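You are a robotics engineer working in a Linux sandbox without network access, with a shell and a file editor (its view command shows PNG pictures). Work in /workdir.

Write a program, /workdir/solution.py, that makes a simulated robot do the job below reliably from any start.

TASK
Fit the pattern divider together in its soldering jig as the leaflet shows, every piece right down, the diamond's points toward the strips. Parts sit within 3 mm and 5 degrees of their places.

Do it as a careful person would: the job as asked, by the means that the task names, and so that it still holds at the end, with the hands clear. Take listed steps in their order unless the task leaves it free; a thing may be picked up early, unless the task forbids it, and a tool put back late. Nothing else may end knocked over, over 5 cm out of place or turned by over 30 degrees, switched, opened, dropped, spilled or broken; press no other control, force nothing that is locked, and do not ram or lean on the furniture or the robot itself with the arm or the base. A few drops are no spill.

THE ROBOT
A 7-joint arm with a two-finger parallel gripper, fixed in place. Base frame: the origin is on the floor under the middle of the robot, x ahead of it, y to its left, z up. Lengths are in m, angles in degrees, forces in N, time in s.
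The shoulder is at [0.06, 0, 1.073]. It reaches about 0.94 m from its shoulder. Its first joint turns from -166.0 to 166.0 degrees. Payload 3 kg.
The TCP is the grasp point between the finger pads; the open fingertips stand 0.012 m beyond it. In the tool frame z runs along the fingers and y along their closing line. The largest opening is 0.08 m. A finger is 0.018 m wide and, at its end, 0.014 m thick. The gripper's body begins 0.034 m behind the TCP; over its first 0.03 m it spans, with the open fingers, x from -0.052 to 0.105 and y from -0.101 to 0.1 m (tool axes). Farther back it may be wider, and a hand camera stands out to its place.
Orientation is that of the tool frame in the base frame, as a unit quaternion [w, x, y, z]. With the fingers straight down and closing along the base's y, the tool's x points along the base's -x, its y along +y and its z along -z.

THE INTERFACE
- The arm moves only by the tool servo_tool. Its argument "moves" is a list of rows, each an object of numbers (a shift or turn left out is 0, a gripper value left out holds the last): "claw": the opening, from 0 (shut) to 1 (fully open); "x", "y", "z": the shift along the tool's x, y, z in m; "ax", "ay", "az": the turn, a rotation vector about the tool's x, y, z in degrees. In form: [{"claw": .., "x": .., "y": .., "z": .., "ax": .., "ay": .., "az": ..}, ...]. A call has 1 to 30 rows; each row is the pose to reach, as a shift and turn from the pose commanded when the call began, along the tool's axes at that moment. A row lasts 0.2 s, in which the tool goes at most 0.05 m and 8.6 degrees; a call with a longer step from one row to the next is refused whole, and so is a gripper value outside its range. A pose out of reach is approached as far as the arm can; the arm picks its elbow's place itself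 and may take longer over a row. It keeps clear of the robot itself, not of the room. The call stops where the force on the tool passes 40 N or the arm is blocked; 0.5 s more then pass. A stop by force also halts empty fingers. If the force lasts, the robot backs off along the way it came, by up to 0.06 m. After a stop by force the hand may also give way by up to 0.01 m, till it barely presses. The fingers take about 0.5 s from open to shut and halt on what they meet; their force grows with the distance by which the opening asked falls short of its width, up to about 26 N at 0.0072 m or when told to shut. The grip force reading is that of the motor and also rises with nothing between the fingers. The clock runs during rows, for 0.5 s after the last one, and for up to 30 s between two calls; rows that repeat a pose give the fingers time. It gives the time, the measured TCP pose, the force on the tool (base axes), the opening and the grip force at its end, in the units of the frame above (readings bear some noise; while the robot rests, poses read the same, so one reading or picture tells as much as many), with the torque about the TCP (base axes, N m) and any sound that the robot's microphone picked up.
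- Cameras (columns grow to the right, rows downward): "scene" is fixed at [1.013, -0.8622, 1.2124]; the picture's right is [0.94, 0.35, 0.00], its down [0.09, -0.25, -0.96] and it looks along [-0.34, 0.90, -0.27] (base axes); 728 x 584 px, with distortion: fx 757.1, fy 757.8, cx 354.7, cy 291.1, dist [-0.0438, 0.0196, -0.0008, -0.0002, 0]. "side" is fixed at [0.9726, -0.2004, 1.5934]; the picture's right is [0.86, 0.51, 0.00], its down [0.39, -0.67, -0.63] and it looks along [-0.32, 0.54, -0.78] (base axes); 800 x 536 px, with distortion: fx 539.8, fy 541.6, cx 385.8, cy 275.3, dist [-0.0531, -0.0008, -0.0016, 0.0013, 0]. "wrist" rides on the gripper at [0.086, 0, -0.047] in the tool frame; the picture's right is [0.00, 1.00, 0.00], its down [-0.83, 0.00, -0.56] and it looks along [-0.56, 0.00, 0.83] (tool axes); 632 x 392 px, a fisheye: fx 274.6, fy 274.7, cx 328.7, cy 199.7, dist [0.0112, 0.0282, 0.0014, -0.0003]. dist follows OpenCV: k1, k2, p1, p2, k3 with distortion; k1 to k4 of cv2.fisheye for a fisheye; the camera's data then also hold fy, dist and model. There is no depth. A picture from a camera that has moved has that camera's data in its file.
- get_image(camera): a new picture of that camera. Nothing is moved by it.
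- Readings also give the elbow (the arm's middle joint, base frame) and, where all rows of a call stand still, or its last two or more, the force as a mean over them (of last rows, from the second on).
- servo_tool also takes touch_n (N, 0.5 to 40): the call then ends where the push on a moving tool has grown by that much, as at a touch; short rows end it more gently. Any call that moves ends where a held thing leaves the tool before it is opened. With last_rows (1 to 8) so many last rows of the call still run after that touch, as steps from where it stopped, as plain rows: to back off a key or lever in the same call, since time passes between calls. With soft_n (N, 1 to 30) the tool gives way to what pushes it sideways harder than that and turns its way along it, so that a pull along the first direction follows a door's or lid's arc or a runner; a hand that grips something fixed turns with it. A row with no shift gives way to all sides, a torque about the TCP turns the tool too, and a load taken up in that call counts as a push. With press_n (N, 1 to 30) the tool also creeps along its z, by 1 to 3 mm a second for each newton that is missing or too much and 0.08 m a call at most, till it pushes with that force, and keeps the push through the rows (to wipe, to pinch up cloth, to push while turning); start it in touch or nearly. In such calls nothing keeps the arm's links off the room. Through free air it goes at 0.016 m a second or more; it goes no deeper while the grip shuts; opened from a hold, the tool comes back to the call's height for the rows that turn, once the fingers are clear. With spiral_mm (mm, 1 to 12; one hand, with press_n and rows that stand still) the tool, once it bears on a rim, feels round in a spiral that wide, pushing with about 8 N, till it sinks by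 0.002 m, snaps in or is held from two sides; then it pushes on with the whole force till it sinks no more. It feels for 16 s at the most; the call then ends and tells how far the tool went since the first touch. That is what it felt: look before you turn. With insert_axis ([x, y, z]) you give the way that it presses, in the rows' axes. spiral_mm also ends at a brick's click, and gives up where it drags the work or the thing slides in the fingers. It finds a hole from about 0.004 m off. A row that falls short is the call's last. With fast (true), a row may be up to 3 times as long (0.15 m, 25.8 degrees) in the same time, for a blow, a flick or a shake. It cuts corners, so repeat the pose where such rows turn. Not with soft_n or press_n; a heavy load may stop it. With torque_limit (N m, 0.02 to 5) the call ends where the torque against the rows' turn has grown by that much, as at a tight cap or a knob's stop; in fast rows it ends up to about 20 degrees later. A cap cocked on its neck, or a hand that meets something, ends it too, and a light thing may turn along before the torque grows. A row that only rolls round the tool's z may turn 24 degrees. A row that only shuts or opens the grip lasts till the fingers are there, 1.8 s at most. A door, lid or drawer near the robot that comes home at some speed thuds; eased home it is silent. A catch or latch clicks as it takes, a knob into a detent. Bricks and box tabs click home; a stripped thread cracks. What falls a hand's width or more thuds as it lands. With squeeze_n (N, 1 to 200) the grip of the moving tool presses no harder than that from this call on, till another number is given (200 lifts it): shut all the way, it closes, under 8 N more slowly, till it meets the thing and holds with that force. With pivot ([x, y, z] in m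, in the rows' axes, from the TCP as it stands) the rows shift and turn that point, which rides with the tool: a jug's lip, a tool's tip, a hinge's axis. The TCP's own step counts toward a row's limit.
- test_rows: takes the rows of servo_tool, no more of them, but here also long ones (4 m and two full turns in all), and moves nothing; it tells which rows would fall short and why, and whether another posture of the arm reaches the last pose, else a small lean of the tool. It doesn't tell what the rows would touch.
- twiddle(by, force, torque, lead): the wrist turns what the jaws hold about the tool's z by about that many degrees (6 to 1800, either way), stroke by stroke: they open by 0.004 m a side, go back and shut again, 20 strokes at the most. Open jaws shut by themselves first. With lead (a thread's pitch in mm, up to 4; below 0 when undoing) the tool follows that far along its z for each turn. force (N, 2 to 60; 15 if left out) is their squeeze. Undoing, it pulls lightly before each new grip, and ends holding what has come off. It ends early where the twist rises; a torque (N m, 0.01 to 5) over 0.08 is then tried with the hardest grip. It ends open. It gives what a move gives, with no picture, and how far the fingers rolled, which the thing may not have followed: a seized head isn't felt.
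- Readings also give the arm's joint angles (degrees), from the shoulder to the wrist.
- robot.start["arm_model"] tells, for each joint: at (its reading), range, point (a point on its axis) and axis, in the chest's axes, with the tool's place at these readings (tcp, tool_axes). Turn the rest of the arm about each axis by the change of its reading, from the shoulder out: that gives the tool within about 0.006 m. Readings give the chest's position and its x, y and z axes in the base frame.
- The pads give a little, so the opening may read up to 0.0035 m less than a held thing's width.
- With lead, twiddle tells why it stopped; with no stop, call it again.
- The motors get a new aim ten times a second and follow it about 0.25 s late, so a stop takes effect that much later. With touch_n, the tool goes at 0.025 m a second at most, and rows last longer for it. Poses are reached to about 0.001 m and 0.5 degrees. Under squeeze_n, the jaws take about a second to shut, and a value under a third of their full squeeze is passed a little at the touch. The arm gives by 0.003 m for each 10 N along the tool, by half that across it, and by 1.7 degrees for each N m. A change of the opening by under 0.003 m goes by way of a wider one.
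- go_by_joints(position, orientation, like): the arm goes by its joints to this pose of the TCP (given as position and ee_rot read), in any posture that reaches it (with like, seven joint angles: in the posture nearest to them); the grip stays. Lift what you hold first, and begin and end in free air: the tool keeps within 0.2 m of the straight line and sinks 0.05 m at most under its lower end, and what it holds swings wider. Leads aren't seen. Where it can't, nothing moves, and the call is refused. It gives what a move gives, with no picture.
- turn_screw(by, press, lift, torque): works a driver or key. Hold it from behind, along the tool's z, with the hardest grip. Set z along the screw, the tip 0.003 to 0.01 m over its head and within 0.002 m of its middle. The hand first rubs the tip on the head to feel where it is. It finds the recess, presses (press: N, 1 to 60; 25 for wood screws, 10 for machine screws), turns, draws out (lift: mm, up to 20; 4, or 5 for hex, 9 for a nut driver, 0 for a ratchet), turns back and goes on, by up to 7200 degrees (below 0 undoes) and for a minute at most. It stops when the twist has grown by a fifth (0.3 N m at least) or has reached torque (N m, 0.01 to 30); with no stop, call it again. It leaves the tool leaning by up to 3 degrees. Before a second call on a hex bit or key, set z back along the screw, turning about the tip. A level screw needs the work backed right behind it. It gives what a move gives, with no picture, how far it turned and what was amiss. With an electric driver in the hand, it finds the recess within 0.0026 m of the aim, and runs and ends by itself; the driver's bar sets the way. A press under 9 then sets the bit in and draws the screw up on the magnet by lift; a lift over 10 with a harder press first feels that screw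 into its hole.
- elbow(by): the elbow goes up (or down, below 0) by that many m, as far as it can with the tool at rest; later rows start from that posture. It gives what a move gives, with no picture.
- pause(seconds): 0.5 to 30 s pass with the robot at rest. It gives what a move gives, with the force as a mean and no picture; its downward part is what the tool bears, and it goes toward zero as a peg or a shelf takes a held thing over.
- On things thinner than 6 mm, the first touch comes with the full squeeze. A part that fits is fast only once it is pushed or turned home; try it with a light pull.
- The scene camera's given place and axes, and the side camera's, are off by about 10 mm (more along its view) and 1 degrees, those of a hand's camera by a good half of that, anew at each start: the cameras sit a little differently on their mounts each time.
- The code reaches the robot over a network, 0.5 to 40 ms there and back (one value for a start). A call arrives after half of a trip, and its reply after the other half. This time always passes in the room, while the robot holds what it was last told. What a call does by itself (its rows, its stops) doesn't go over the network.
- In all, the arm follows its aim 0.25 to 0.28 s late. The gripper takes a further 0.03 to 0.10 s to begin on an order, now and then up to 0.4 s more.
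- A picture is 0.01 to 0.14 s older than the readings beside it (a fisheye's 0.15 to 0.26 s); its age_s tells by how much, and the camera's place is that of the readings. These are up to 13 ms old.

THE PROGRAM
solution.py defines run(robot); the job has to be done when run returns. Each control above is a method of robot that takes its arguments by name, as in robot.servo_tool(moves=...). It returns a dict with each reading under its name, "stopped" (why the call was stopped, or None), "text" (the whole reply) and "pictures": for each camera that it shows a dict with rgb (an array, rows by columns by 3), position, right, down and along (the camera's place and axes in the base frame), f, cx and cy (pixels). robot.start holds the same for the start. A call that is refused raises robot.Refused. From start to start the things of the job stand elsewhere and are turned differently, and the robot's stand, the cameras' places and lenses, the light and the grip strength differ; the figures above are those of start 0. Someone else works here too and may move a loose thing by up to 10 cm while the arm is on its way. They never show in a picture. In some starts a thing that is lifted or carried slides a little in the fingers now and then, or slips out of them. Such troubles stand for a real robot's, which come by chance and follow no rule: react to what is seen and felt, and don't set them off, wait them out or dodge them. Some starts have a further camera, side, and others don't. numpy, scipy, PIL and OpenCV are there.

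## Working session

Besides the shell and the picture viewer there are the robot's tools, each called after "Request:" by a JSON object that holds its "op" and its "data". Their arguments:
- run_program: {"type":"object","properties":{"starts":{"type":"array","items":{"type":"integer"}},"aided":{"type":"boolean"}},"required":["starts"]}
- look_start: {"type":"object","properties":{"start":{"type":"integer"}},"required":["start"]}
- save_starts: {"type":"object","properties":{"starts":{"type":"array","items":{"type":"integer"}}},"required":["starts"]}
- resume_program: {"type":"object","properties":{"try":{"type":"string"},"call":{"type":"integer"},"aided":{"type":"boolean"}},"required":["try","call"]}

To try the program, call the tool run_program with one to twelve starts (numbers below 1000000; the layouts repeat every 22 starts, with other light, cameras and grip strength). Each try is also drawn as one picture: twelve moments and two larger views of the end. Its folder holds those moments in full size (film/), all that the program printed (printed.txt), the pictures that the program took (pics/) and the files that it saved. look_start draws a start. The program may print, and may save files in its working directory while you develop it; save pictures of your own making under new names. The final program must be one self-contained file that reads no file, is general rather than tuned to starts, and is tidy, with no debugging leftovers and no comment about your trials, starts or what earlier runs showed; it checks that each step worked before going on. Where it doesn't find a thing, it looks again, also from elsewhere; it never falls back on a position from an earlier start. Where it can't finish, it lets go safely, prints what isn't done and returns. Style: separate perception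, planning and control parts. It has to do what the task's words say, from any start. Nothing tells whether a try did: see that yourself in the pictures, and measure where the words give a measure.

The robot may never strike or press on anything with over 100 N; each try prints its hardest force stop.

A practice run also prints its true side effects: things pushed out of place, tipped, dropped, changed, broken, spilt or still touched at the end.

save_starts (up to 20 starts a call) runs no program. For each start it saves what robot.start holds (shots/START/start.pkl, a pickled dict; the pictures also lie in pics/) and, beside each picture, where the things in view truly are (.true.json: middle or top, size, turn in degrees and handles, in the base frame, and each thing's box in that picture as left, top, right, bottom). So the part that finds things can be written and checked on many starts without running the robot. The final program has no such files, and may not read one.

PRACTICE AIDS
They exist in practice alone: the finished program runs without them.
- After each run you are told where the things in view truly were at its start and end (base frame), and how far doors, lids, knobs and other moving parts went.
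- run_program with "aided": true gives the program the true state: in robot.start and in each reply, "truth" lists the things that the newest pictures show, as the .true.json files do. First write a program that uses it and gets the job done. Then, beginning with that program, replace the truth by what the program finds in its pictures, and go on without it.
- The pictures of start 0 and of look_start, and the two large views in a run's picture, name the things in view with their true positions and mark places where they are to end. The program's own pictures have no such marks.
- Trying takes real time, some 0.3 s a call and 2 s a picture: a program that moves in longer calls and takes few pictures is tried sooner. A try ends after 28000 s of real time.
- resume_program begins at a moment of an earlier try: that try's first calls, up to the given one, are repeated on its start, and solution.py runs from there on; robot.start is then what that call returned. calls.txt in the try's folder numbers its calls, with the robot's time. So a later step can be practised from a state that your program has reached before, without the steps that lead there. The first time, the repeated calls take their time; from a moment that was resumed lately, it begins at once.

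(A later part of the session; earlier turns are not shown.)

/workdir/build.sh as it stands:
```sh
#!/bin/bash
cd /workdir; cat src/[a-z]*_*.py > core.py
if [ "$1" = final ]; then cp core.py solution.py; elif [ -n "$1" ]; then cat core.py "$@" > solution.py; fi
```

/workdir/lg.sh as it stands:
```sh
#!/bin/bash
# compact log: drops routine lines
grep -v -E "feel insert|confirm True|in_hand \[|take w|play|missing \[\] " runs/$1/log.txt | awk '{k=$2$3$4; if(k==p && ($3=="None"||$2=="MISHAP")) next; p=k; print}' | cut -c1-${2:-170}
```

```bash
cd /workdir && cat src/c_percep.py src/d1_fit.py
```

```text
# =============================================================================================
# Perception
# =============================================================================================

@dataclass
class Mount:
    """What is learned about a camera during the run."""
    error: np.ndarray = field(default_factory=lambda: np.eye(4))    # its true pose in the reported
    grey: np.ndarray = field(default_factory=lambda: np.zeros(2))   # the hues of a grey thing


class View:
    """One picture with its camera. A hand picture also knows the tool's pose and opening."""

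    def __init__(self, picture, mount=None, tool=None, opening=0.0):
        self.rgb = np.asarray(picture["rgb"], np.uint8)
        axes = np.array([picture["right"], picture["down"], picture["along"]], float).T
        self.reported = frame(Rotation.from_matrix(axes).as_matrix(), picture["position"])
        self.mount, self.tool, self.opening = mount or Mount(), tool, opening
        self.focal = np.array([picture["f"], picture.get("fy", picture["f"])])
        self.centre = np.array([picture["cx"], picture["cy"]])
        self.dist = np.array(picture.get("dist", np.zeros(5)), float)
        self.fisheye = picture.get("model") == "fisheye"
        self.blind = None       # a picture that is 1 where the view is to be ignored
        self.cache = {}

    @property
    def camera(self):
        return self.reported @ self.mount.error

    @property
    def eye(self):
        return self.camera[:3, 3]

    def lens(self, angle):
        return 1 + sum(k * angle ** (2 * i + 2) for i, k in enumerate(self.dist[:4]))

    def project(self, points):
        """Pixels of the points, and which of them lie inside the picture."""
        local = apply(invert(self.camera), points)
        radius = np.maximum(np.hypot(local[..., 0], local[..., 1]), 1e-9)
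        angle = np.arctan2(radius, local[..., 2])
        if self.fisheye:
            spread = angle * self.lens(angle)
        else:
            slope = np.tan(np.minimum(angle, 1.2))
            spread = slope * (1 + self.dist[0] * slope ** 2 + self.dist[1] * slope ** 4)
        pixels = local[..., :2] * (spread / radius)[..., None] * self.focal + self.centre
        inside = (angle < 1.08) & np.all((pixels > 2) & (pixels < np.array(self.rgb.shape[1::-1]) - 3), -1)
        return pixels, inside if self.blind is None else inside & (sample(self.blind, pixels) == 0)

    def rays(self, pixels):
        """Directions of fisheye pixels, in camera axes."""
        offset = (pixels - self.centre) / self.focal
        spread = angle = np.linalg.norm(offset, axis=-1, keepdims=True)
        for _ in range(8):
            angle = spread / self.lens(angle)
        return np.concatenate([unit(offset) * np.sin(angle), np.cos(angle)], -1)

    def hand(self):
        """What of the hand may stand in the picture."""
        if self.tool is None:
            return Boxes()
        if "hand" not in self.cache:
            body = Boxes.spanning((-30, 30, -104, 104, -70, -33))
            self.cache["hand"] = Boxes.union([finger_boxes(self.opening, 1.5 * MM), body])
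        return self.cache["hand"].placed(self.tool)

    def usable(self):
        """A picture that is 1 where the scene shows, and 0 at the hand and the lens's rim."""
        if "usable" not in self.cache:
            mask = np.ones(self.rgb.shape[:2], np.float32)
            if self.tool is not None:
                rows, columns = np.mgrid[0:mask.shape[0]:4, 0:mask.shape[1]:4]
                rays = self.rays(np.stack([columns, rows], -1).reshape(-1, 2) + 1.5)
                hidden = self.hand().hide(apply(self.camera, rays * 0.25), self.eye) | (rays[:, 2] < 0.47)
                hidden = ndimage.binary_dilation(hidden.reshape(rows.shape), iterations=2)
                mask -= np.kron(hidden, np.ones((4, 4)))[:mask.shape[0], :mask.shape[1]]
            self.cache["usable"] = mask
        return self.cache["usable"]

    def tone(self):
        """The picture in logarithms, so that contrasts do not depend on the light."""
        if "tone" not in self.cache:
            self.cache["tone"] = np.log(cv2.GaussianBlur(self.rgb.astype(np.float32), (0, 0), 0.5) + 20)
        return self.cache["tone"]

    def hues(self):
        """Redness and yellowness of each pixel."""
        logs = np.log(cv2.GaussianBlur(self.rgb.astype(np.float32), (0, 0), 0.7) + 4)
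        return (logs[..., :2] - logs[..., 1:] - self.mount.grey).astype(np.float32)

    def colour(self, name):
        """How well each pixel matches a material, from 0 to 1."""
        if name not in self.cache:
            red, yellow = np.moveaxis(self.hues(), -1, 0)
            margins = {"copper": (red - 0.5, yellow - 0.45 * red, 1.7 * red - yellow),
                       "red": (red - 0.7, 0.45 * red - yellow),
                       "brass": (yellow - 0.65, yellow - 1.7 * red),
                       "tin": (0.22 - red, 0.3 - yellow)}[name]
            self.cache[name] = np.clip(np.min(margins, axis=0) / 0.15 + 0.5, 0, 1)
        return self.cache[name]

    def discounting(self, colour, boxes):
        """A copy of the view in which a colour is unknown wherever the boxes account for it."""
        mask = np.zeros(self.rgb.shape[:2], np.uint8)
        for pixels, inside in zip(*self.project(boxes.corners())):
            if inside.any():
                cv2.fillConvexPoly(mask, cv2.convexHull(np.round(pixels).astype(np.int32)), 1)
        other = copy.copy(self)
        other.cache = {**self.cache, colour: np.where(cv2.dilate(mask, None, iterations=2), np.nan, self.colour(colour))}
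        return other

    def read_colour(self, colour, points):
        values, seen = self.read(self.colour(colour), points)
        return np.nan_to_num(values), seen & ~np.isnan(values)

    def slopes(self):
        """Products of the tones' gradients: along columns squared, mixed, along rows squared."""
        if "slopes" not in self.cache:
            x, y = (cv2.Sobel(self.tone(), -1, *order, scale=1 / 8) for order in ((1, 0), (0, 1)))
            self.cache["slopes"] = np.stack([np.sum(a * b, 2) for a, b in ((x, x), (x, y), (y, y))], -1)
        return self.cache["slopes"]

    def read(self, image, points):
        """The image's values at points in space, and which of the points the view shows."""
        pixels, inside = self.project(points)
        return sample(image, pixels), inside & (sample(self.usable(), pixels) > 0.9)


def sample(image, pixels):
    """The image's values at pixels of any shape, interpolated."""
    flat = np.asarray(pixels, np.float32).reshape(-1, 2)
    padded = np.pad(flat, ((0, 1024 - len(flat) % 1024), (0, 0))).reshape(-1, 1024, 2)
    values = cv2.remap(image, padded, None, cv2.INTER_LINEAR, borderMode=cv2.BORDER_REPLICATE)
    return values.reshape(-1, *image.shape[2:])[:len(flat)].reshape(*np.shape(pixels)[:-1], *image.shape[2:])


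def plan_grid(middle, half_size, cell, height):
    """Points of a level square, as rows along y by columns along x."""
    ticks = np.arange(-half_size, half_size, cell)
    x, y = np.meshgrid(middle[0] + ticks, middle[1] + ticks)
    return np.stack([x, y, np.full_like(x, height)], -1)


def features(view, middle):
    """Small marks around middle, seen from above: their places on the level, rays and looks."""
    if "features" not in view.cache:
        grid = plan_grid(middle, 0.36, 0.75 * MM, middle[2])
        plan, seen = view.read(cv2.cvtColor(view.rgb, cv2.COLOR_RGB2GRAY), grid)
        sift = cv2.SIFT_create(2500, contrastThreshold=0.008)
        keys, looks = sift.detectAndCompute(plan, ndimage.minimum_filter(seen, 15).astype(np.uint8))
        small = [i for i, key in enumerate(keys) if key.size < 10]
        view.cache["features"] = None
        if len(small) > 2:
            spots = sample(grid.astype(np.float32), np.array([keys[i].pt for i in small]) - 0.25)
            view.cache["features"] = spots, view.rays(view.project(spots)[0]), looks[small]
    return view.cache["features"]


def calibrate_mount(views, middle):
    """Set the views' mount so that marks around middle agree between them. Returns the marks' places."""
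    cameras, rays = [], []
    for one, other in itertools.combinations([view for view in views if features(view, middle)], 2):
        (spots, ways, looks), (other_spots, other_ways, other_looks) = (features(v, middle) for v in (one, other))
        for best, second in cv2.BFMatcher().knnMatch(looks, other_looks, k=2):
            i, j = best.queryIdx, best.trainIdx
            if best.distance < 0.72 * second.distance and np.linalg.norm(spots[i] - other_spots[j]) < 0.12:
                cameras.append((one.reported, other.reported))
                rays.append((ways[i], other_ways[j]))
    if len(rays) < 60:
        return np.zeros((0, 3))
    cameras, rays = np.array(cameras), np.array(rays)

    def sight_lines(step):
        poses = cameras @ nudge(np.eye(4), step)
        ways = np.einsum("nkij,nkj->nki", poses[..., :3, :3], rays)
        return poses[:, 0, :3, 3], poses[:, 1, :3, 3] - poses[:, 0, :3, 3], ways[:, 0], ways[:, 1]

    def misses(step):
        _, base, first, second = sight_lines(step)
        lever = np.sqrt(np.sum(np.cross(base, first) ** 2 + np.cross(base, second) ** 2, axis=1))
        return np.sum(base * np.cross(first, second), axis=1) / lever * views[0].focal[0]

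    step, usual = np.zeros(6), np.array([4, 4, 10, 8, 8, 8]) * 0.001
    for scale in (5, 1, 0.3):
        step = optimize.least_squares(lambda s: np.r_[misses(s), 0.15 * s / usual], step, loss="cauchy",
                                      f_scale=scale, x_scale=MM).x
    views[0].mount.error = nudge(np.eye(4), step)
    for view in views:
        view.cache.pop("usable", None)
    eye, base, first, second = sight_lines(step)
    normal = np.cross(first, second)
    depth = np.sum(np.cross(base, second) * normal, axis=1) / np.sum(normal ** 2, axis=1)
    good = (np.abs(misses(step)) < 0.5) & (np.linalg.norm(normal, axis=1) > 0.3)
    marks = (eye + first * depth[:, None])[good]
    return marks[cKDTree(marks).query_ball_point(marks, 0.015, return_length=True) > 3]


def reading_bias(views):
    """By how much the tool's position readings differ from the camera's, along the floor."""
    equations = [np.c_[view.tool[:3, :3], -np.eye(3)[:, :2]] for view in views]
    offsets = [view.reported[:3, 3] - apply(view.tool, CAMERA_PLACE) for view in views]
    return np.r_[np.linalg.lstsq(np.concatenate(equations), np.concatenate(offsets), rcond=None)[0][3:], 0]


# How far a fit may stray from its first pose: shifts (m), then turns (rad), in the part's axes.
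FREE = np.array([1.0, 1.0, 1.0, 10.0, 10.0, 10.0])
LEVEL = np.array([1.0, 1.0, 1.0, 1e-5, 1e-5, 10.0])
SLIDING = np.array([1.0, 1.0, 1e-5, 1e-5, 1e-5, 10.0])
FLAT = np.array([0.003, 0.003, 1e-5, 1e-5, 1e-5, 0.02])
SLOTTED = np.array([0.002, 0.0007, 0.0001, 0.05, 0.001, 0.005])
STANDING = np.array([0.002, 0.002, 0.0001, 0.001, 0.001, 0.3])
PINCHED = np.array([0.003, 0.0005, 0.005, 0.005, 0.05, 0.005])
NEAR = np.array([0.001, 0.001, 0.001, 0.05, 0.03, 0.03])


@dataclass
class Fit:
    shape: Shape
    pose: np.ndarray
    score: float = 0.0      # the share of the visible edges that the pictures confirm
    detail: float = 0.0     # the same for those edges that do not run along the shape's x axis
    colour: float = 0.0     # the share of the visible surface that has the shape's colours
    seen: float = 0.0       # the length of the visible edges, in pixels
    witnesses: int = 0      # the number of views that show a fair part of the shape

    @property
    def merit(self):
        return self.score * self.detail * min(self.colour, 0.6) * self.seen / (self.seen + 50)


def visible_edges(edges, pose, view, blockers):
    """The edge samples that show in a view: indices, pixels, pixel normals, slopes and weights.

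    A slope tells how many pixels the sample moves along its normal for a step of the part.
    """
    points = apply(pose, edges[:, 0])
    facing = np.einsum("nij,nj->ni", edges[:, 2:], unit(apply(invert(pose), view.eye) - edges[:, 0]))
    outline = facing[:, 0] * facing[:, 1] < 0
    crease = (facing.min(1) > 0) & (np.sum(edges[:, 2] * edges[:, 3], 1) < 0.8)
    pixels, inside = view.project(points)
    index = np.flatnonzero((outline | crease) & inside)
    index = index[~blockers.hide(points[index], view.eye)]
    pixels = pixels[index]
    moved = view.project(points[index, None] + 0.1 * MM * pose[:3, :3].T)[0]
    flow = (moved - pixels[:, None]) / (0.1 * MM)
    along = np.einsum("ni,nij->nj", edges[index, 1], flow)
    normals = unit(along)[:, ::-1] * (1, -1)
    slopes = np.einsum("nij,nj->ni", flow, normals)
    weights = np.minimum(np.linalg.norm(along, axis=1) * 2.5 * MM, 5) * np.where(outline[index], 1.0, 0.5)
    return index, pixels, normals, np.c_[slopes, np.cross(edges[index, 0], slopes)], weights


def edge_peaks(view, pixels, normals, reach, count=4):
    """Offsets and strengths (0 to 1) of the picture's edges across each sample."""
    offsets = np.arange(-reach - 1, reach + 1.1, 0.5)
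    spots = pixels[:, None] + offsets[:, None] * normals[:, None]
    side = 1.2 * normals[:, None, ::-1] * (1, -1)
    tones = sum(sample(view.tone(), spots + k * side) for k in (-1, 0, 1)) / 3
    steep = np.linalg.norm(np.exp(tones[:, 2:]) - np.exp(tones[:, :-2]), axis=2)
    before, here, after = steep[:, :-2], steep[:, 1:-1], steep[:, 2:]
    peak = (here >= before) & (here > after)
    places = offsets[2:-2] + peak * 0.25 * (before - after) / np.minimum(before - 2 * here + after, -1e-6)
    contrast = np.sum((tones[:, 3:-1] - tones[:, 1:-3]) ** 2, axis=2)
    strengths = peak * contrast / (contrast + 0.06 ** 2)
    best = np.argsort(-strengths, axis=1)[:, :count]
    return np.take_along_axis(places, best, 1), np.take_along_axis(strengths, best, 1)


def fit_edges(shape, pose, views, others=None, slack=FREE, reaches=(8, 3), thin=1):
    """Move a shape from its supposed pose until its edges lie on those of the pictures."""
    prior, edges, others = pose, shape.edges[::thin], others or Boxes()
    if shape is RING:
        slack = np.r_[slack[:5], 1e-5]
    for reach in reaches:
        rows = []
        for view in views:
            blockers = Boxes.union([shape.boxes.placed(pose), view.hand(), others])
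            index, pixels, normals, slopes, weights = visible_edges(edges, pose, view, blockers)
            if len(pixels):
                rows.append((index, slopes, weights * thin, *edge_peaks(view, pixels, normals, reach)))
        if not rows:
            return Fit(shape, pose)
        index, slopes, weights, places, strengths = map(np.concatenate, zip(*rows))
        strayed, step = difference(np.eye(4), invert(prior) @ pose), np.zeros(6)
        damping = np.repeat((1 / 0.02, 1 / 0.5), 3) ** 2
        for spread in np.geomspace(reach / 2.2, max(reach / 6, 0.6), 10):
            claims = strengths * np.exp(-0.5 * ((places - (slopes @ step)[:, None]) / spread) ** 2)
            claims *= (weights / (claims.sum(1) + 0.15) / (30 * spread ** 2))[:, None]
            normal = slopes.T * claims.sum(1) @ slopes + np.diag(slack ** -2.0 + damping)
            step = np.linalg.solve(normal, slopes.T @ np.sum(claims * places, 1) - strayed / slack ** 2)
        pose = pose @ nudge(np.eye(4), step)
    hits = np.max(strengths * np.exp(-0.5 * ((places - (slopes @ step)[:, None]) / 0.8) ** 2), axis=1)
    crosswise = weights * (np.abs(edges[index, 1, 0]) < 0.9)
    colour = colour_match(shape, pose, views, others) if thin == 1 else 0.0
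    return Fit(shape, pose, hits @ weights / weights.sum(), hits @ crosswise / max(crosswise.sum(), 1), colour,
               weights.sum(), sum(row[2].sum() > 60 for row in rows))
```

```bash
cd /workdir && cat src/d2_find.py
```

```text
def ring_kernel(inner, outer, cell, sector=None):
    """Averaging weights over a ring, or over one sixth of it."""
    y, x = np.mgrid[-1:1:complex(2 * int(outer / cell) + 1), -1:1:complex(2 * int(outer / cell) + 1)] * outer
    kernel = (np.hypot(x, y) >= inner) & (np.hypot(x, y) <= outer)
    if sector is not None:
        kernel &= np.abs(wrap(np.degrees(np.arctan2(y, x)) - 60 * sector)) <= 30
    return kernel.astype(np.float32) / kernel.sum()


def dark_squares(views, grid):
    """Points of a level grid, the likeliest first, where a dark jig may lie on lighter ground."""
    cell = grid[0, 1, 0] - grid[0, 0, 0]
    votes = np.zeros(grid.shape[:2])
    for view in views:
        tones, seen = view.read(view.tone(), grid)
        light, seen = tones[..., 0], seen.astype(np.float32)

        def mean(values, kernel):
            share = cv2.filter2D(seen, -1, kernel, borderType=cv2.BORDER_CONSTANT)
            total = cv2.filter2D(values * seen, -1, kernel, borderType=cv2.BORDER_CONSTANT)
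            return np.where(share > 0.3, total / np.maximum(share, 0.3), np.nan)

        disc = ring_kernel(0, 0.08, cell)
        inner = mean(light, disc)
        spread = np.sqrt(np.maximum(mean(light ** 2, disc) - inner ** 2, 0))
        around = np.min([mean(light, ring_kernel(0.135, 0.17, cell, k)) for k in range(6)], axis=0)
        votes += np.fmax(around - inner - spread, 0)
    peaks = (votes == ndimage.maximum_filter(votes, int(0.2 / cell))) & (votes > 0.05)
    return grid[peaks][np.argsort(-votes[peaks])]


def floor_level(marks, place):
    """The place at the height of the marks around it, if there are enough of them."""
    heights = marks[np.linalg.norm((marks - place)[:, :2], axis=1) < 0.08, 2]
    return np.r_[place[:2], np.median(heights) if len(heights) > 5 else place[2]]


def find_jig(views, floor, others=None, slack=LEVEL):
    """Fit the jig to the darkest square outline near a point of its floor."""
    cell = 4 * MM
    grid = plan_grid(floor, 0.28, cell, floor[2])
    tones, seen = map(np.array, zip(*[view.read(view.tone(), grid) for view in views]))
    light = np.ma.median(np.ma.array(tones[..., 0], mask=~seen), axis=0)
    light = np.ma.filled(light - np.ma.median(light), 0).astype(np.float32)
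    angles, contrasts = range(0, 90, 4), []
    for angle in angles:
        extent = np.abs(apply(turn("z", -angle), plan_grid((0, 0), 0.18, cell, 0))).max(-1)
        inner, outer = (extent > 0.08) & (extent < 0.102), (extent > 0.106) & (extent < 0.122)
        contrasts.append(cv2.filter2D(light, -1, outer / outer.sum() - inner / inner.sum()))
    contrasts = np.where(np.linalg.norm(grid - floor, axis=2) < 0.14, contrasts, -np.inf)
    best, row, column = np.unravel_index(contrasts.argmax(), contrasts.shape)
    pose = shift(*grid[row, column] - JIG_FLOOR * UP) @ turn("z", angles[best])
    fits = [fit_edges(JIG, raised(pose, rise * MM) @ turn("z", quarter), views, others, slack, (12, 6, 3), thin=2)
            for quarter in (0, 90) for rise in ((0, -12, 12) if slack is LEVEL else (0,))]
    pose = max(fits, key=lambda fit: fit.score).pose
    fits += [fit_edges(JIG, pose @ shift(x * MM), views, others, slack, (6, 3), thin=2) for x in (-9, -4, 4, 9)]
    return max(fits, key=lambda fit: fit.score)


def balance_colours(views, jig):
    """Take the empty jig's floor as grey."""
    floor = apply(jig, plan_grid((0, 0), 0.07, 5 * MM, JIG_FLOOR))
    hues = np.concatenate([values[seen] for values, seen in (v.read(v.hues(), floor) for v in views)])
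    views[0].mount.grey = views[0].mount.grey + np.median(hues, axis=0)


def nearest_views(views, point, count=4):
    """The views that show a point from nearest by."""
    showing = [view for view in views if view.read(view.usable(), point[None])[1][0]]
    return sorted(showing, key=lambda view: np.linalg.norm(view.eye - point))[:count]


def colour_votes(views, colour, points):
    """How well the views agree that the points have a colour."""
    values, seen = map(np.array, zip(*[view.read_colour(colour, points) for view in views]))
    return np.sum(values * seen, axis=0) / np.maximum(seen.sum(0), min(2, len(views)))


def colour_match(shape, pose, views, others):
    """How much of a shape's visible surface shows its colours."""
    shares = []
    for colour, points in shape.patches.items():
        points, values = apply(pose, points), [0.0]
        for view in views:
            found, seen = view.read_colour(colour, points)
            values.extend(found[seen & ~others.hide(points, view.eye)])
        shares.append(np.mean(values))
    return np.mean(shares)


def colour_spots(views, colour, ground, half_size):
    """Where lumps of a colour lie on or just above the ground, the plainest first."""
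    grids = np.array([plan_grid(ground, half_size, 4 * MM, ground[2] + z * MM) for z in range(2, 96, 8)])
    mass = ndimage.gaussian_filter(np.maximum(colour_votes(views, colour, grids) - 0.3, 0) ** 2, (1, 4, 4))
    peaks = (mass == ndimage.maximum_filter(mass, (25, 9, 9))) & (mass > 0.008)
    return grids[peaks][np.argsort(-mass[peaks])][:14]


def attitudes(shape):
    """Orientations near one of which a tube or the handle stands or lies."""
    if shape is HANDLE:
        return [turn("z", yaw) @ turn("y", pitch) @ turn("x", roll) for yaw in range(0, 180, 10)
                for pitch in (0, -12, 12) for roll in (0, -25, 25, -60, 60, -106, 106)]
    leans = [(0, 0)] + [(way, 28) for way in range(0, 360, 60)] + [(way, 60) for way in range(0, 360, 45)]
    leans += [(way, 90) for way in range(0, 180, 30)]
    spins = (0,) if shape is RING else (0, 30, 60)
    return [turn("z", way) @ turn("y", lean) @ turn("z", spin) for way, lean in leans for spin in spins]


def colour_guesses(shape, spot, views):
    """Poses around a spot in which the shape covers its colours in the pictures, the best first."""
    cell, steps = (4 * MM, 7) if shape is HANDLE else (2.5 * MM, 6)
    anchor = shape.patches[shape.colour].mean(0)
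    half = int(np.linalg.norm(shape.skin - anchor, axis=1).max() / cell) + steps + 1
    size = 2 * half + 1
    volume = spot + (np.moveaxis(np.indices((size,) * 3), 0, -1) - half) * cell
    votes = {colour: colour_votes(views, colour, volume).ravel() for colour in shape.patches}
    moves = np.array(list(itertools.product(range(-steps, steps + 1), repeat=3)))
    strides, guesses = np.array([size * size, size, 1]), []
    for attitude in attitudes(shape):
        pose = attitude @ shift(*-anchor)
        cells = {colour: np.round(apply(pose, points) / cell + half).astype(int) @ strides
                 for colour, points in shape.patches.items()}
        match = np.mean([votes[c][cells[c][:, None] + moves @ strides].mean(0) for c in cells], axis=0)
        guesses.append((match.max(), shift(*(spot + moves[match.argmax()] * cell)) @ pose))
    guesses.sort(key=lambda guess: -guess[0])
    return [pose for match, pose in guesses if match > max(0.3, 0.7 * guesses[0][0])]


def coloured_parts(shapes, views, ground, half_size, others):
    """Fits of the shapes to the lumps of their colour."""
    found = []
    for spot in colour_spots(views, shapes[0].colour, ground, half_size):
        near, boxes = nearest_views(views, spot), others.near(spot[None], 0.15)
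        for shape in shapes:
            rough = [fit_edges(shape, pose, near[:3], boxes, reaches=(6, 4), thin=3)
                     for pose in colour_guesses(shape, spot, near)[:12 if shape is HANDLE else None]]
            for fit in sorted(rough, key=lambda fit: -fit.score)[:3]:
                found.append(fit_edges(shape, fit.pose, near, boxes, reaches=(5, 3)))
    return found


def without_edges(view, things):
    """A copy of the view that ignores the edges of known things, given as (shape, pose)."""
    other = copy.copy(view)
    other.blind = np.zeros(view.rgb.shape[:2], np.uint8)
    for shape, pose in things:
        pixels, normals = visible_edges(shape.edges, pose, view, Boxes())[1:3]
        dashes = pixels[:, None] + np.array([[-2.5], [2.5]]) * normals[:, None, ::-1] * (1, -1)
        cv2.polylines(other.blind, np.round(dashes).astype(np.int32), False, 1, 2)
    return other


def edge_support(views, points, tangents):
    """How well the views show edges through the points and along the tangents, from 0 to 1."""
    total, count = 0.0, 0
    for view in views:
        slopes, seen = view.read(view.slopes(), points)
        x, y = np.moveaxis(unit(view.project(points + tangents * MM)[0] - view.project(points)[0]), -1, 0)
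        along = np.maximum(slopes[..., 0] * x * x + 2 * slopes[..., 1] * x * y + slopes[..., 2] * y * y, 0)
        across = np.maximum(slopes[..., 0] + slopes[..., 2] - 5 * along, 0)
        total, count = total + seen * across / (across + 0.05 ** 2), count + seen
    return total / np.maximum(count, 2)


def straight_edges(view, grid):
    """The straight edges that a view shows on a level grid, as the sight lines of their ends."""
    tones, seen = view.read(view.tone(), grid)
    detector, ends = cv2.createLineSegmentDetector(quant=1.5), [np.zeros((0, 2, 2))]
    for picture in (70 * (tones[..., 0] - 2.5), 200 * (tones[..., 0] - tones[..., 2]) + 30):
        lines = detector.detect(np.clip(picture, 0, 255).astype(np.uint8))[0]
        ends += [] if lines is None else [lines.reshape(-1, 2, 2)]
    ends = np.concatenate(ends)
    ends = ends[sample(seen.astype(np.float32), np.linspace(ends[:, 0], ends[:, 1], 9)).mean(0) > 0.45]
    points = sample(grid.astype(np.float32), ends)
    return unit(points[np.linalg.norm(points[:, 0] - points[:, 1], axis=1) > 22 * MM] - view.eye)


def long_lines(views, ground, half_size, count=80):
    """Long straight edges in space, not far above the ground: (middle, direction) of each."""
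    grid = plan_grid(ground, half_size, 0.9 * MM, ground[2] + 0.015)
    edges, middles, ways = [(view.eye, straight_edges(view, grid)) for view in views], [], []
    for (eye, rays), (other_eye, other_rays) in itertools.combinations(edges, 2):
        planes, other_planes = (unit(np.cross(r[:, 0], r[:, 1])) for r in (rays, other_rays))
        crossing = np.cross(planes[:, None], other_planes)
        i, j = np.nonzero((np.linalg.norm(crossing, axis=2) > 0.2) & (np.abs(unit(crossing)[..., 2]) < 0.35))
        way, spans = unit(crossing[i, j]), []
        for start, sights, through, plane in ((eye, rays[i], other_eye, other_planes[j]),
                                              (other_eye, other_rays[j], eye, planes[i])):
            depths = (plane @ (through - start))[:, None] / np.einsum("nki,ni->nk", sights, plane)
            spans.append(start + sights * depths[..., None])
        places = np.sort(np.einsum("snki,ni->snk", np.array(spans), way), axis=2)
        heights = spans[0][..., 2] - ground[2]
        good = (places[..., 1].min(0) - places[..., 0].max(0) > 0.015) & np.all(np.abs(heights - 0.03) < 0.045, 1)
        middles.extend(spans[0][good].mean(1))
        ways.extend(way[good])
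    if not middles:
        return []
    middles, ways = np.array(middles), np.array(ways)
    steps = np.arange(-30, 31) * 5 * MM
    support = edge_support(views, middles[:, None] + steps[:, None] * ways[:, None], ways[:, None])
    means = ndimage.uniform_filter1d(support, 33, axis=1)[:, 16:-16]
    middles, lines = middles + ways * steps[16 + means.argmax(1), None], []
    for k in np.argsort(-means.max(1)):
        ends = middles[k] + np.outer((-0.07, 0.07), ways[k])
        if len(lines) == count or means[k].max() < 0.3:
            break
        if all(np.linalg.norm(np.cross(ends - middle, way), axis=1).max() > 3.5 * MM for middle, way in lines):
            lines.append((middles[k], ways[k]))
    return lines


def strip_guesses(shape, line, views):
    """Poses of a strip with one long edge on a line, as (support of its other edges, pose), the best first."""
    (middle, way), half = line, shape.skin[:, 0].max()
    level = frame(np.c_[way, unit(np.cross(UP, way)), unit(np.cross(way, np.cross(UP, way)))], middle)
    poses = np.array([level @ turn("x", roll) @ shift(z=PART_HEIGHT / 2) for roll in range(0, 360, 6)])
    far_edge = np.c_[np.linspace(-0.07, 0.07, 15), np.zeros(15), np.full(15, PART_HEIGHT / 2)]
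    widthways = edge_support(views, np.array([apply(pose, far_edge) for pose in poses]), way).mean(1)
    slides = np.arange(-30, 31, 1.5) * MM
    ends = np.array([(side * half, 0, z * MM) for side in (-1, 1) for z in (-8, -3, 3, 8)])
    guesses = []
    for k in signal.argrelmax(widthways, order=3, mode="wrap")[0]:
        points = apply(poses[k], ends) + slides[:, None, None] * way
        lengthways = edge_support(views, points, poses[k][:3, 2]).mean(1)
        guesses.append((widthways[k] * lengthways.max(), poses[k] @ shift(slides[lengthways.argmax()])))
    return sorted(guesses, key=lambda guess: -guess[0])


def strip_parts(shape, views, ground, half_size, things, earlier=()):
    """Fits of a strip to those long edges that belong to no known thing and that earlier views lack."""
    views, earlier = nearest_views(views, ground, 5), nearest_views(earlier, ground, 5)
    fresh = [without_edges(view, things) for view in views]
    others = Boxes.union(other.boxes.placed(pose) for other, pose in things)
    guesses = []
    for middle, way in long_lines(fresh, ground, half_size):
        points = middle + np.outer(np.linspace(-0.07, 0.07, 29), way)
        if earlier and edge_support(earlier, points, way).mean() > 0.8 * edge_support(views, points, way).mean():
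            continue
        for support, pose in strip_guesses(shape, (middle, way), views)[:2]:
            colour = colour_votes(views, shape.colour, apply(pose, shape.patches[shape.colour])).mean()
            skin = apply(pose, shape.skin)
            free = others.distance(skin, 0.01) > -4 * MM and skin[:, 2].min() > ground[2] - 0.016
            if free and (earlier or abs(pose[2, 2]) > 0.93):
                guesses.append((support * colour, pose))
    return [fit_edges(shape, pose @ turn("x", flip), fresh, others, reaches=(5, 3))
            for _, pose in sorted(guesses, key=lambda guess: -guess[0])[:16] for flip in (0, 180)]


def find_rack(strip, views, ground, others):
    """The rack in which a fitted strip stands with its three fellows, and their mean merit."""
    shape, found = strip.shape, []
    foot = shift(*strip.pose[:2, 3], ground[2]) @ turn("z", heading(strip.pose[:3, 0]))
    views = nearest_views(views, foot[:3, 3], 6)
    for slot in RACK_SLOTS:
        rack = foot @ shift(y=-slot * MM)
        standing = [shape.boxes.placed(pose) for pose in rack_slots(rack)]
        rails = fit_edges(RACK, rack, views, Boxes.union([others, *standing]), FLAT, (5, 3))
        fits = [fit_edges(shape, pose, views, Boxes.union([others, RACK.boxes.placed(rails.pose),
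                                                           *standing[:k], *standing[k + 1:]]), SLOTTED, (5, 3))
                for k, pose in enumerate(rack_slots(rails.pose))]
        found.append((np.mean([fit.merit for fit in fits]), rails.pose))
    return max(found, key=lambda pair: pair[0])
```

```bash
cd /workdir && ./build.sh xd.py && cp -r src src_v021
```

```text
(no output)
```

Request:
{"op": "run_program", "data": {"starts": [14,15,17,18,19,20,21]}}

```text
start 14: the program ran to its end; ended at 504 s after 336 calls; force stops 0; side effects: none; picture: runs/021_start14/film.png
truly, at the start (base frame, m): soldering jig middle [0.608, 0.424, 0.765], turned -45.0 degrees; long brass strip middle [0.513, 0.682, 0.762], turned -45.0 degrees; tinned cross strip middle [0.753, 0.35, 0.762], turned 45.0 degrees; copper ring middle [0.317, 0.614, 0.762], turned -72.0 degrees; long brass strip middle [0.483, 0.653, 0.762], turned -45.0 degrees; tinned cross strip middle [0.783, 0.32, 0.762], turned 45.0 degrees; copper ring middle [0.385, 0.566, 0.762], turned -52.0 degrees; long brass strip middle [0.453, 0.623, 0.762], turned -45.0 degrees; tinned cross strip middle [0.812, 0.291, 0.762], turned 45.0 degrees; copper ring middle [0.43, 0.385, 0.762], turned -165.0 degrees; long brass strip middle [0.424, 0.593, 0.762], turned -45.0 degrees; tinned cross strip middle [0.842, 0.261, 0.762], turned 45.0 degrees; copper ring middle [0.672, 0.252, 0.762], turned -156.0 degrees; copper diamond middle [0.673, 0.158, 0.762], turned -154.0 degrees; bridge handle middle [0.854, 0.192, 0.78], turned -45.0 degrees
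truly, at the end (base frame, m): soldering jig middle [0.608, 0.424, 0.765], turned -45.0 degrees; long brass strip middle [0.555, 0.371, 0.782], turned -45.0 degrees; tinned cross strip middle [0.556, 0.477, 0.782], turned 45.0 degrees; copper ring middle [0.539, 0.424, 0.782], turned -97.0 degrees; long brass strip middle [0.591, 0.406, 0.782], turned -45.0 degrees; tinned cross strip middle [0.591, 0.442, 0.782], turned 45.0 degrees; copper ring middle [0.609, 0.494, 0.782], turned -67.0 degrees; long brass strip middle [0.626, 0.442, 0.782], turned -45.0 degrees; tinned cross strip middle [0.627, 0.406, 0.782], turned 45.0 degrees; copper ring middle [0.679, 0.424, 0.782], turned -180.0 degrees; long brass strip middle [0.662, 0.477, 0.782], turned -45.0 degrees; tinned cross strip middle [0.661, 0.371, 0.782], turned 45.0 degrees; copper ring middle [0.609, 0.353, 0.782], turned -141.0 degrees; copper diamond middle [0.608, 0.425, 0.782], turned -88.0 degrees; bridge handle middle [0.609, 0.423, 0.817], turned -45.0 degrees; divider board middle [0.601, 0.417, 0.75], turned -45.0 degrees
The divider is fitted together.

start 15: the program ran to its end; ended at 504 s after 339 calls; force stops 0; side effects: none; picture: runs/021_start15/film.png
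truly, at the start (base frame, m): soldering jig middle [0.573, 0.389, 0.765], turned -45.0 degrees; long brass strip middle [0.477, 0.647, 0.762], turned -45.0 degrees; tinned cross strip middle [0.718, 0.315, 0.762], turned 45.0 degrees; copper ring middle [0.268, 0.6, 0.762], turned 40.0 degrees; long brass strip middle [0.448, 0.617, 0.762], turned -45.0 degrees; tinned cross strip middle [0.747, 0.285, 0.762], turned 45.0 degrees; copper ring middle [0.245, 0.486, 0.762], turned 72.0 degrees; long brass strip middle [0.418, 0.588, 0.762], turned -45.0 degrees; tinned cross strip middle [0.777, 0.255, 0.762], turned 45.0 degrees; copper ring middle [0.373, 0.387, 0.762], turned 50.0 degrees; long brass strip middle [0.388, 0.558, 0.762], turned -45.0 degrees; tinned cross strip middle [0.807, 0.226, 0.762], turned 45.0 degrees; copper ring middle [0.515, 0.243, 0.762], turned 50.0 degrees; copper diamond middle [0.616, 0.09, 0.759], turned 158.0 degrees; bridge handle middle [0.792, 0.07, 0.776], turned 178.0 degrees
truly, at the end (base frame, m): soldering jig middle [0.573, 0.389, 0.765], turned -45.0 degrees; long brass strip middle [0.519, 0.336, 0.782], turned -45.0 degrees; tinned cross strip middle [0.519, 0.442, 0.782], turned 45.0 degrees; copper ring middle [0.501, 0.389, 0.782], turned 10.0 degrees; long brass strip middle [0.554, 0.372, 0.782], turned -45.0 degrees; tinned cross strip middle [0.555, 0.407, 0.782], turned 45.0 degrees; copper ring middle [0.571, 0.318, 0.782], turned 26.0 degrees; long brass strip middle [0.59, 0.407, 0.782], turned -45.0 degrees; tinned cross strip middle [0.59, 0.371, 0.782], turned 45.0 degrees; copper ring middle [0.573, 0.46, 0.782], turned 50.0 degrees; long brass strip middle [0.625, 0.442, 0.782], turned -45.0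 degrees; tinned cross strip middle [0.626, 0.336, 0.782], turned 45.0 degrees; copper ring middle [0.642, 0.389, 0.782], turned 50.0 degrees; copper diamond middle [0.572, 0.389, 0.782], turned 179.0 degrees; bridge handle middle [0.572, 0.389, 0.817], turned 135.0 degrees; divider board middle [0.566, 0.382, 0.75], turned -45.0 degrees
The divider is fitted together.

start 17: the program ran to its end; ended at 537 s after 369 calls; force stops 0; side effects: none; picture: runs/021_start17/film.png
truly, at the start (base frame, m): soldering jig middle [0.608, 0.424, 0.765], turned -45.0 degrees; long brass strip middle [0.513, 0.682, 0.762], turned -45.0 degrees; tinned cross strip middle [0.753, 0.35, 0.762], turned 45.0 degrees; copper ring middle [0.242, 0.678, 0.753], turned -127.0 degrees; long brass strip middle [0.483, 0.653, 0.762], turned -45.0 degrees; tinned cross strip middle [0.783, 0.32, 0.762], turned 45.0 degrees; copper ring middle [0.358, 0.595, 0.762], turned 64.0 degrees; long brass strip middle [0.453, 0.623, 0.762], turned -45.0 degrees; tinned cross strip middle [0.812, 0.291, 0.762], turned 45.0 degrees; copper ring middle [0.388, 0.419, 0.762], turned 46.0 degrees; long brass strip middle [0.424, 0.593, 0.762], turned -45.0 degrees; tinned cross strip middle [0.842, 0.261, 0.762], turned 45.0 degrees; copper ring middle [0.626, 0.184, 0.762], turned -3.0 degrees; copper diamond middle [0.725, 0.146, 0.762], turned 64.0 degrees; bridge handle middle [0.815, 0.093, 0.776], turned -67.0 degrees
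truly, at the end (base frame, m): soldering jig middle [0.609, 0.425, 0.765], turned -45.0 degrees; long brass strip middle [0.555, 0.372, 0.782], turned -45.0 degrees; tinned cross strip middle [0.556, 0.478, 0.782], turned 45.0 degrees; copper ring middle [0.538, 0.425, 0.782], turned -156.0 degrees; long brass strip middle [0.591, 0.407, 0.782], turned -45.0 degrees; tinned cross strip middle [0.591, 0.443, 0.782], turned 45.0 degrees; copper ring middle [0.609, 0.354, 0.782], turned 32.0 degrees; long brass strip middle [0.626, 0.442, 0.782], turned -45.0 degrees; tinned cross strip middle [0.627, 0.407, 0.782], turned 45.0 degrees; copper ring middle [0.68, 0.423, 0.782], turned 31.0 degrees; long brass strip middle [0.662, 0.477, 0.782], turned -45.0 degrees; tinned cross strip middle [0.662, 0.371, 0.782], turned 45.0 degrees; copper ring middle [0.61, 0.495, 0.782], turned 27.0 degrees; copper diamond middle [0.607, 0.425, 0.782], turned 90.0 degrees; bridge handle middle [0.608, 0.425, 0.817], turned -45.0 degrees; divider board middle [0.602, 0.418, 0.75], turned -45.0 degrees
The divider is fitted together.

start 18: the program ran to its end; ended at 577 s after 379 calls; force stops 0; side effects: none; picture: runs/021_start18/film.png
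truly, at the start (base frame, m): soldering jig middle [0.702, 0.288, 0.765], turned 47.0 degrees; long brass strip middle [0.583, 0.541, 0.762], turned -45.0 degrees; tinned cross strip middle [0.824, 0.209, 0.762], turned 45.0 degrees; copper ring middle [0.372, 0.362, 0.762], turned 85.0 degrees; long brass strip middle [0.554, 0.511, 0.762], turned -45.0 degrees; tinned cross strip middle [0.853, 0.179, 0.762], turned 45.0 degrees; copper ring middle [0.482, 0.342, 0.762], turned -56.0 degrees; long brass strip middle [0.524, 0.482, 0.762], turned -45.0 degrees; tinned cross strip middle [0.883, 0.149, 0.762], turned 45.0 degrees; copper ring middle [0.442, 0.272, 0.761], turned 129.0 degrees; long brass strip middle [0.494, 0.452, 0.762], turned -45.0 degrees; tinned cross strip middle [0.913, 0.119, 0.762], turned 45.0 degrees; copper ring middle [0.625, 0.085, 0.76], turned 39.0 degrees; copper diamond middle [0.75, -0.039, 0.76], turned -84.0 degrees; bridge handle middle [0.897, -0.011, 0.78], turned 148.0 degrees
truly, at the end (base frame, m): soldering jig middle [0.702, 0.288, 0.765], turned 47.0 degrees; long brass strip middle [0.648, 0.339, 0.782], turned -133.0 degrees; tinned cross strip middle [0.754, 0.343, 0.782], turned 137.0 degrees; copper ring middle [0.774, 0.291, 0.782], turned 57.0 degrees; long brass strip middle [0.684, 0.305, 0.782], turned -133.0 degrees; tinned cross strip middle [0.719, 0.306, 0.782], turned 137.0 degrees; copper ring middle [0.7, 0.358, 0.782], turned -68.0 degrees; long brass strip middle [0.721, 0.271, 0.782], turned -133.0 degrees; tinned cross strip middle [0.685, 0.27, 0.782], turned 137.0 degrees; copper ring middle [0.632, 0.286, 0.782], turned 146.0 degrees; long brass strip middle [0.757, 0.237, 0.782], turned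 -133.0 degrees; tinned cross strip middle [0.651, 0.233, 0.782], turned 137.0 degrees; copper ring middle [0.705, 0.218, 0.782], turned 43.0 degrees; copper diamond middle [0.701, 0.289, 0.782], turned 2.0 degrees; bridge handle middle [0.702, 0.288, 0.817], turned -133.0 degrees; divider board middle [0.672, 0.276, 0.75], turned -45.0 degrees
The divider is fitted together.

start 19: the program ran to its end; ended at 588 s after 394 calls; force stops 0; side effects: none; picture: runs/021_start19/film.png
truly, at the start (base frame, m): soldering jig middle [0.565, 0.383, 0.765], turned -145.0 degrees; long brass strip middle [0.513, 0.682, 0.762], turned -45.0 degrees; tinned cross strip middle [0.753, 0.35, 0.762], turned 45.0 degrees; copper ring middle [0.315, 0.583, 0.762], turned -45.0 degrees; long brass strip middle [0.483, 0.653, 0.762], turned -45.0 degrees; tinned cross strip middle [0.783, 0.32, 0.762], turned 45.0 degrees; copper ring middle [0.286, 0.508, 0.762], turned 70.0 degrees; long brass strip middle [0.453, 0.623, 0.762], turned -45.0 degrees; tinned cross strip middle [0.812, 0.291, 0.762], turned 45.0 degrees; copper ring middle [0.426, 0.472, 0.762], turned -45.0 degrees; long brass strip middle [0.424, 0.593, 0.762], turned -45.0 degrees; tinned cross strip middle [0.842, 0.261, 0.762], turned 45.0 degrees; copper ring middle [0.621, 0.141, 0.758], turned -139.0 degrees; copper diamond middle [0.738, 0.165, 0.762], turned 158.0 degrees; bridge handle middle [0.837, 0.151, 0.78], turned 144.0 degrees
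truly, at the end (base frame, m): soldering jig middle [0.565, 0.383, 0.765], turned -145.0 degrees; long brass strip middle [0.523, 0.445, 0.782], turned -145.0 degrees; tinned cross strip middle [0.627, 0.425, 0.782], turned 124.0 degrees; copper ring middle [0.496, 0.395, 0.782], turned -70.0 degrees; long brass strip middle [0.551, 0.404, 0.782], turned -145.0 degrees; tinned cross strip middle [0.586, 0.397, 0.782], turned 125.0 degrees; copper ring middle [0.579, 0.452, 0.782], turned 45.0 degrees; long brass strip middle [0.58, 0.362, 0.782], turned -145.0 degrees; tinned cross strip middle [0.545, 0.369, 0.782], turned 125.0 degrees; copper ring middle [0.635, 0.37, 0.782], turned -69.0 degrees; long brass strip middle [0.608, 0.321, 0.782], turned -145.0 degrees; tinned cross strip middle [0.504, 0.34, 0.782], turned 124.0 degrees; copper ring middle [0.553, 0.314, 0.782], turned -122.0 degrees; copper diamond middle [0.566, 0.384, 0.782], turned -100.0 degrees; bridge handle middle [0.566, 0.384, 0.817], turned -146.0 degrees; divider board middle [0.601, 0.417, 0.75], turned -45.0 degrees
Mishap: the ring is not in the fingers.
Mishap: the ring is not in the fingers.
The divider is fitted together.

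start 20: the program ran to its end; ended at 674 s after 470 calls; force stops 0; side effects: none; picture: runs/021_start20/film.png
truly, at the start (base frame, m): soldering jig middle [0.58, 0.414, 0.765], turned -138.0 degrees; long brass strip middle [0.513, 0.682, 0.762], turned -45.0 degrees; tinned cross strip middle [0.753, 0.35, 0.762], turned 45.0 degrees; copper ring middle [0.286, 0.62, 0.762], turned -35.0 degrees; long brass strip middle [0.483, 0.653, 0.762], turned -45.0 degrees; tinned cross strip middle [0.783, 0.32, 0.762], turned 45.0 degrees; copper ring middle [0.339, 0.554, 0.762], turned -53.0 degrees; long brass strip middle [0.453, 0.623, 0.762], turned -45.0 degrees; tinned cross strip middle [0.812, 0.291, 0.762], turned 45.0 degrees; copper ring middle [0.426, 0.472, 0.762], turned -45.0 degrees; long brass strip middle [0.424, 0.593, 0.762], turned -45.0 degrees; tinned cross strip middle [0.842, 0.261, 0.762], turned 45.0 degrees; copper ring middle [0.63, 0.211, 0.762], turned -168.0 degrees; copper diamond middle [0.771, 0.161, 0.762], turned -13.0 degrees; bridge handle middle [0.918, 0.114, 0.757], turned 137.0 degrees; divider board middle [0.601, 0.417, 0.75], turned -45.0 degrees
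truly, at the end (base frame, m): soldering jig middle [0.58, 0.414, 0.765], turned -138.0 degrees; long brass strip middle [0.529, 0.47, 0.782], turned -138.0 degrees; tinned cross strip middle [0.636, 0.465, 0.782], turned 132.0 degrees; copper ring middle [0.576, 0.344, 0.782], turned -82.0 degrees; long brass strip middle [0.563, 0.433, 0.782], turned -138.0 degrees; tinned cross strip middle [0.598, 0.431, 0.782], turned 132.0 degrees; copper ring middle [0.651, 0.41, 0.782], turned -86.0 degrees; long brass strip middle [0.597, 0.396, 0.782], turned -138.0 degrees; tinned cross strip middle [0.561, 0.397, 0.782], turned 132.0 degrees; copper ring middle [0.51, 0.418, 0.782], turned -64.0 degrees; long brass strip middle [0.63, 0.359, 0.782], turned -138.0 degrees; tinned cross strip middle [0.524, 0.364, 0.782], turned 132.0 degrees; copper ring middle [0.582, 0.485, 0.782], turned -141.0 degrees; copper diamond middle [0.579, 0.415, 0.782], turned -2.0 degrees; bridge handle middle [0.918, 0.114, 0.757], turned 137.0 degrees; yellow cloth middle [1.042, 0.176, 0.756], its own corners [[1.048, 0.157, 0.754], [0.952, 0.092, 0.75], [1.026, 0.249, 0.741], [1.154, 0.227, 0.741]], 27% lying open
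Mishap: the cross strip is not in the fingers.
Mishap: the ring is no longer where it was.
Mishap: no handle was found that the hand can take.
Mishap: no handle was found that the hand can take.
Mishap: no handle was found that the hand can take.
Mishap: no handle was found that the hand can take.
Stopped: there is no way to take a handle to its seat.
Not fitted: 1 of 1 handle pieces.

start 21: the program ran to its end; ended at 519 s after 356 calls; force stops 0; side effects: none; picture: runs/021_start21/film.png
truly, at the start (base frame, m): soldering jig middle [0.573, 0.46, 0.765], turned -45.0 degrees; long brass strip middle [0.477, 0.718, 0.762], turned -45.0 degrees; tinned cross strip middle [0.718, 0.385, 0.762], turned 45.0 degrees; copper ring middle [0.257, 0.612, 0.762], turned -5.0 degrees; long brass strip middle [0.448, 0.688, 0.762], turned -45.0 degrees; tinned cross strip middle [0.747, 0.356, 0.762], turned 45.0 degrees; copper ring middle [0.365, 0.578, 0.762], turned -150.0 degrees; long brass strip middle [0.418, 0.658, 0.762], turned -45.0 degrees; tinned cross strip middle [0.777, 0.326, 0.762], turned 45.0 degrees; copper ring middle [0.395, 0.401, 0.762], turned -44.0 degrees; long brass strip middle [0.388, 0.629, 0.762], turned -45.0 degrees; tinned cross strip middle [0.807, 0.296, 0.762], turned 45.0 degrees; copper ring middle [0.588, 0.255, 0.762], turned 113.0 degrees; copper diamond middle [0.598, 0.163, 0.753], turned 22.0 degrees; bridge handle middle [0.82, 0.206, 0.78], turned 128.0 degrees; divider board middle [0.566, 0.453, 0.75], turned -45.0 degrees
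truly, at the end (base frame, m): soldering jig middle [0.573, 0.46, 0.765], turned -45.0 degrees; long brass strip middle [0.52, 0.406, 0.782], turned -45.0 degrees; tinned cross strip middle [0.52, 0.513, 0.782], turned 45.0 degrees; copper ring middle [0.503, 0.458, 0.782], turned -34.0 degrees; long brass strip middle [0.555, 0.442, 0.782], turned -45.0 degrees; tinned cross strip middle [0.555, 0.478, 0.782], turned 45.0 degrees; copper ring middle [0.573, 0.388, 0.782], turned -179.0 degrees; long brass strip middle [0.591, 0.477, 0.782], turned -45.0 degrees; tinned cross strip middle [0.591, 0.441, 0.782], turned 45.0 degrees; copper ring middle [0.644, 0.46, 0.782], turned -43.0 degrees; long brass strip middle [0.626, 0.512, 0.782], turned -45.0 degrees; tinned cross strip middle [0.626, 0.406, 0.782], turned 45.0 degrees; copper ring middle [0.573, 0.53, 0.782], turned 128.0 degrees; copper diamond middle [0.572, 0.461, 0.782], turned 90.0 degrees; bridge handle middle [0.573, 0.46, 0.817], turned 135.0 degrees; divider board middle [0.566, 0.453, 0.75], turned -45.0 degrees
The divider is fitted together.
```

```bash
cd /workdir; ./lg.sh 021_start20 | tail -40; ./lg.sh 021_start19 | grep -A6 MISHAP
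```

```text
36 update [725.9 184.3 766.6] missing ['long strip', 'ring'] 21.0s
36 survey q 0.71 jig [580.2 413.3 749.1] 42.3 bias [-0.4  1.   0. ] mount [ 2.   0.4  2.5 -0.6 -0.6  0.6] clutter 39 813.5 46s
36 next_plan seat long strip [423.7 592.1 762.1] tilt 0 cost 0.5 hold [0. 0. 6.] lean 0 roll 0 j7 -77 0.7s
54 next_plan seat long strip [453.5 621.7 762.1] tilt 0 cost 0.5 hold [0. 0. 6.] lean 0 roll 0 j7 -77 0.5s
72 next_plan seat long strip [483.2 651.4 762.2] tilt 0 cost 0.5 hold [0. 0. 6.] lean 0 roll 0 j7 -78 0.4s
89 next_plan seat long strip [513.1 681.1 762.1] tilt 0 cost 6.6 hold [0.  0.  7.1] lean 8 roll 8 j7 -80 0.3s
120 next_plan seat cross strip [753.5 349.2 762.2] tilt 1 cost 1.7 hold [ 0.  0. 13.] lean 0 roll 0 j7 -19 0.6s
138 next_plan seat cross strip [783.2 319.4 762.1] tilt 1 cost 1.5 hold [0.  0.  7.1] lean 8 roll 0 j7 -22 0.5s
148 MISHAP in seat the cross strip is not in the fingers [691.9 376.  839.1]
160 adopt cross strip [760.7 333.1 772.8] tilt 0 1.02 1.03 0.98
160 next_plan seat cross strip [760.7 333.1 772.8] tilt 0 cost 0.5 hold [0. 0. 6.] lean 0 roll 0 j7 -31 0.4s
177 next_plan seat cross strip [812.9 289.4 762.1] tilt 0 cost 1.4 hold [0.  0.  7.1] lean 8 roll 0 j7 -25 0.2s
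195 next_plan seat cross strip [842.4 259.7 762.1] tilt 0 cost 3.6 hold [ 0.  0. 15.] lean 16 roll 0 j7 -28 0.1s
207 jig_in_place False
241 next_plan seat ring [339.9 553.1 762.8] tilt 0 cost 0.1 hold [ 0.  0. 15.] lean 0 roll 0 j7 -27 0.1s
259 next_plan seat ring [426.  471.1 762.4] tilt 0 cost 0.1 hold [ 0.  0. 15.] lean 0 roll 0 j7 -23 0.1s
262 confirm False ring [426.  471.1 762.4] 0.12 0.13 0.00 566 
262 MISHAP in approach the ring is no longer where it was [426.  471.1 762.4]
274 adopt ring [479.3 508.  762. ] tilt 0 1.10 1.10 0.70
274 next_plan seat ring [630.4 210.3 761.8] tilt 0 cost 0.1 hold [ 0.  0. 15.] lean 0 roll 0 j7 -25 0.1s
292 next_plan seat ring [286.9 618.9 762.5] tilt 0 cost 0.1 hold [ 0.  0. 15.] lean 0 roll 0 j7 -35 0.0s
358 next_plan seat ring [479.3 508.  762. ] tilt 0 cost 0.1 hold [ 0.  0. 15.] lean 0 roll 0 j7 -40 0.0s
388 next_plan seat diamond [771.9 159.3 762.3] tilt 1 cost 0.5 hold [ 0.  0. 15.] lean 0 roll 0 j7 -64 0.0s
418 next_plan None handle
227 MISHAP in seat the ring is not in the fingers [424.8 470.8 826.4]
239 adopt ring [416.9 471.5 761.4] tilt 0 0.95 0.96 0.58
239 next_plan seat ring [416.9 471.5 761.4] tilt 0 cost 0.1 hold [ 0.  0. 15.] lean 0 roll 0 j7 -22 0.0s
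248 MISHAP in seat the ring is not in the fingers [416.8 470.7 827. ]
260 adopt ring [416.4 471.1 761.4] tilt 0 0.96 0.95 0.61
260 next_plan seat ring [416.4 471.1 761.4] tilt 0 cost 0.1 hold [ 0.  0. 15.] lean 0 roll 0 j7 -37 0.1s
278 next_plan seat ring [314.3 582.3 761.8] tilt 1 cost 0.2 hold [ 0.  0. 15.] lean 0 roll 0 j7 -23 0.0s
296 next_plan seat ring [620.2 140.1 757.3] tilt 12 cost 0.2 hold [ 0.  0. 15.] lean 0 roll 0 j7 -35 0.0s
326 next_plan seat diamond [738.  164.6 761.6] tilt 0 cost 0.6 hold [ 0.  0. 15.] lean 0 roll 0 j7 36 0.0s
361 next_plan seat handle [836.6 149.1 779.3] tilt 2 cost 0.8 hold [ 0.  0. 24.] lean 0 roll 0 j7 -43 0.2s
```

Request:
{"op": "look_start", "data": {"start": 20}}

```text
time_s: 0.0
position: [0.4097, 0.3497, 1.0996]
ee_rot: [0.0, 0.0, 1.0, 0.0]
ft_force: [0.1, 0.0, 0.1]
moment: [-0.02, 0.0, -0.01]
grip_width: 0.0801
gripper_force: 0.0
joint angles: [44.6, -10.3, 0.4, 126.0, 0.1, 64.3, 44.9]
elbow: [0.0759, 0.0152, 1.4009]
chest position: [-0.0001, -0.0, 1.0732]
chest axes: [[1.0, 0.0, 0.0], [0.0, 1.0, 0.0], [0.0, 0.0, 1.0]]
pictures: runs/022_start20/pics/000_scene.png, runs/022_start20/pics/000_wrist.png, runs/022_start20/pics/000_side.png
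```

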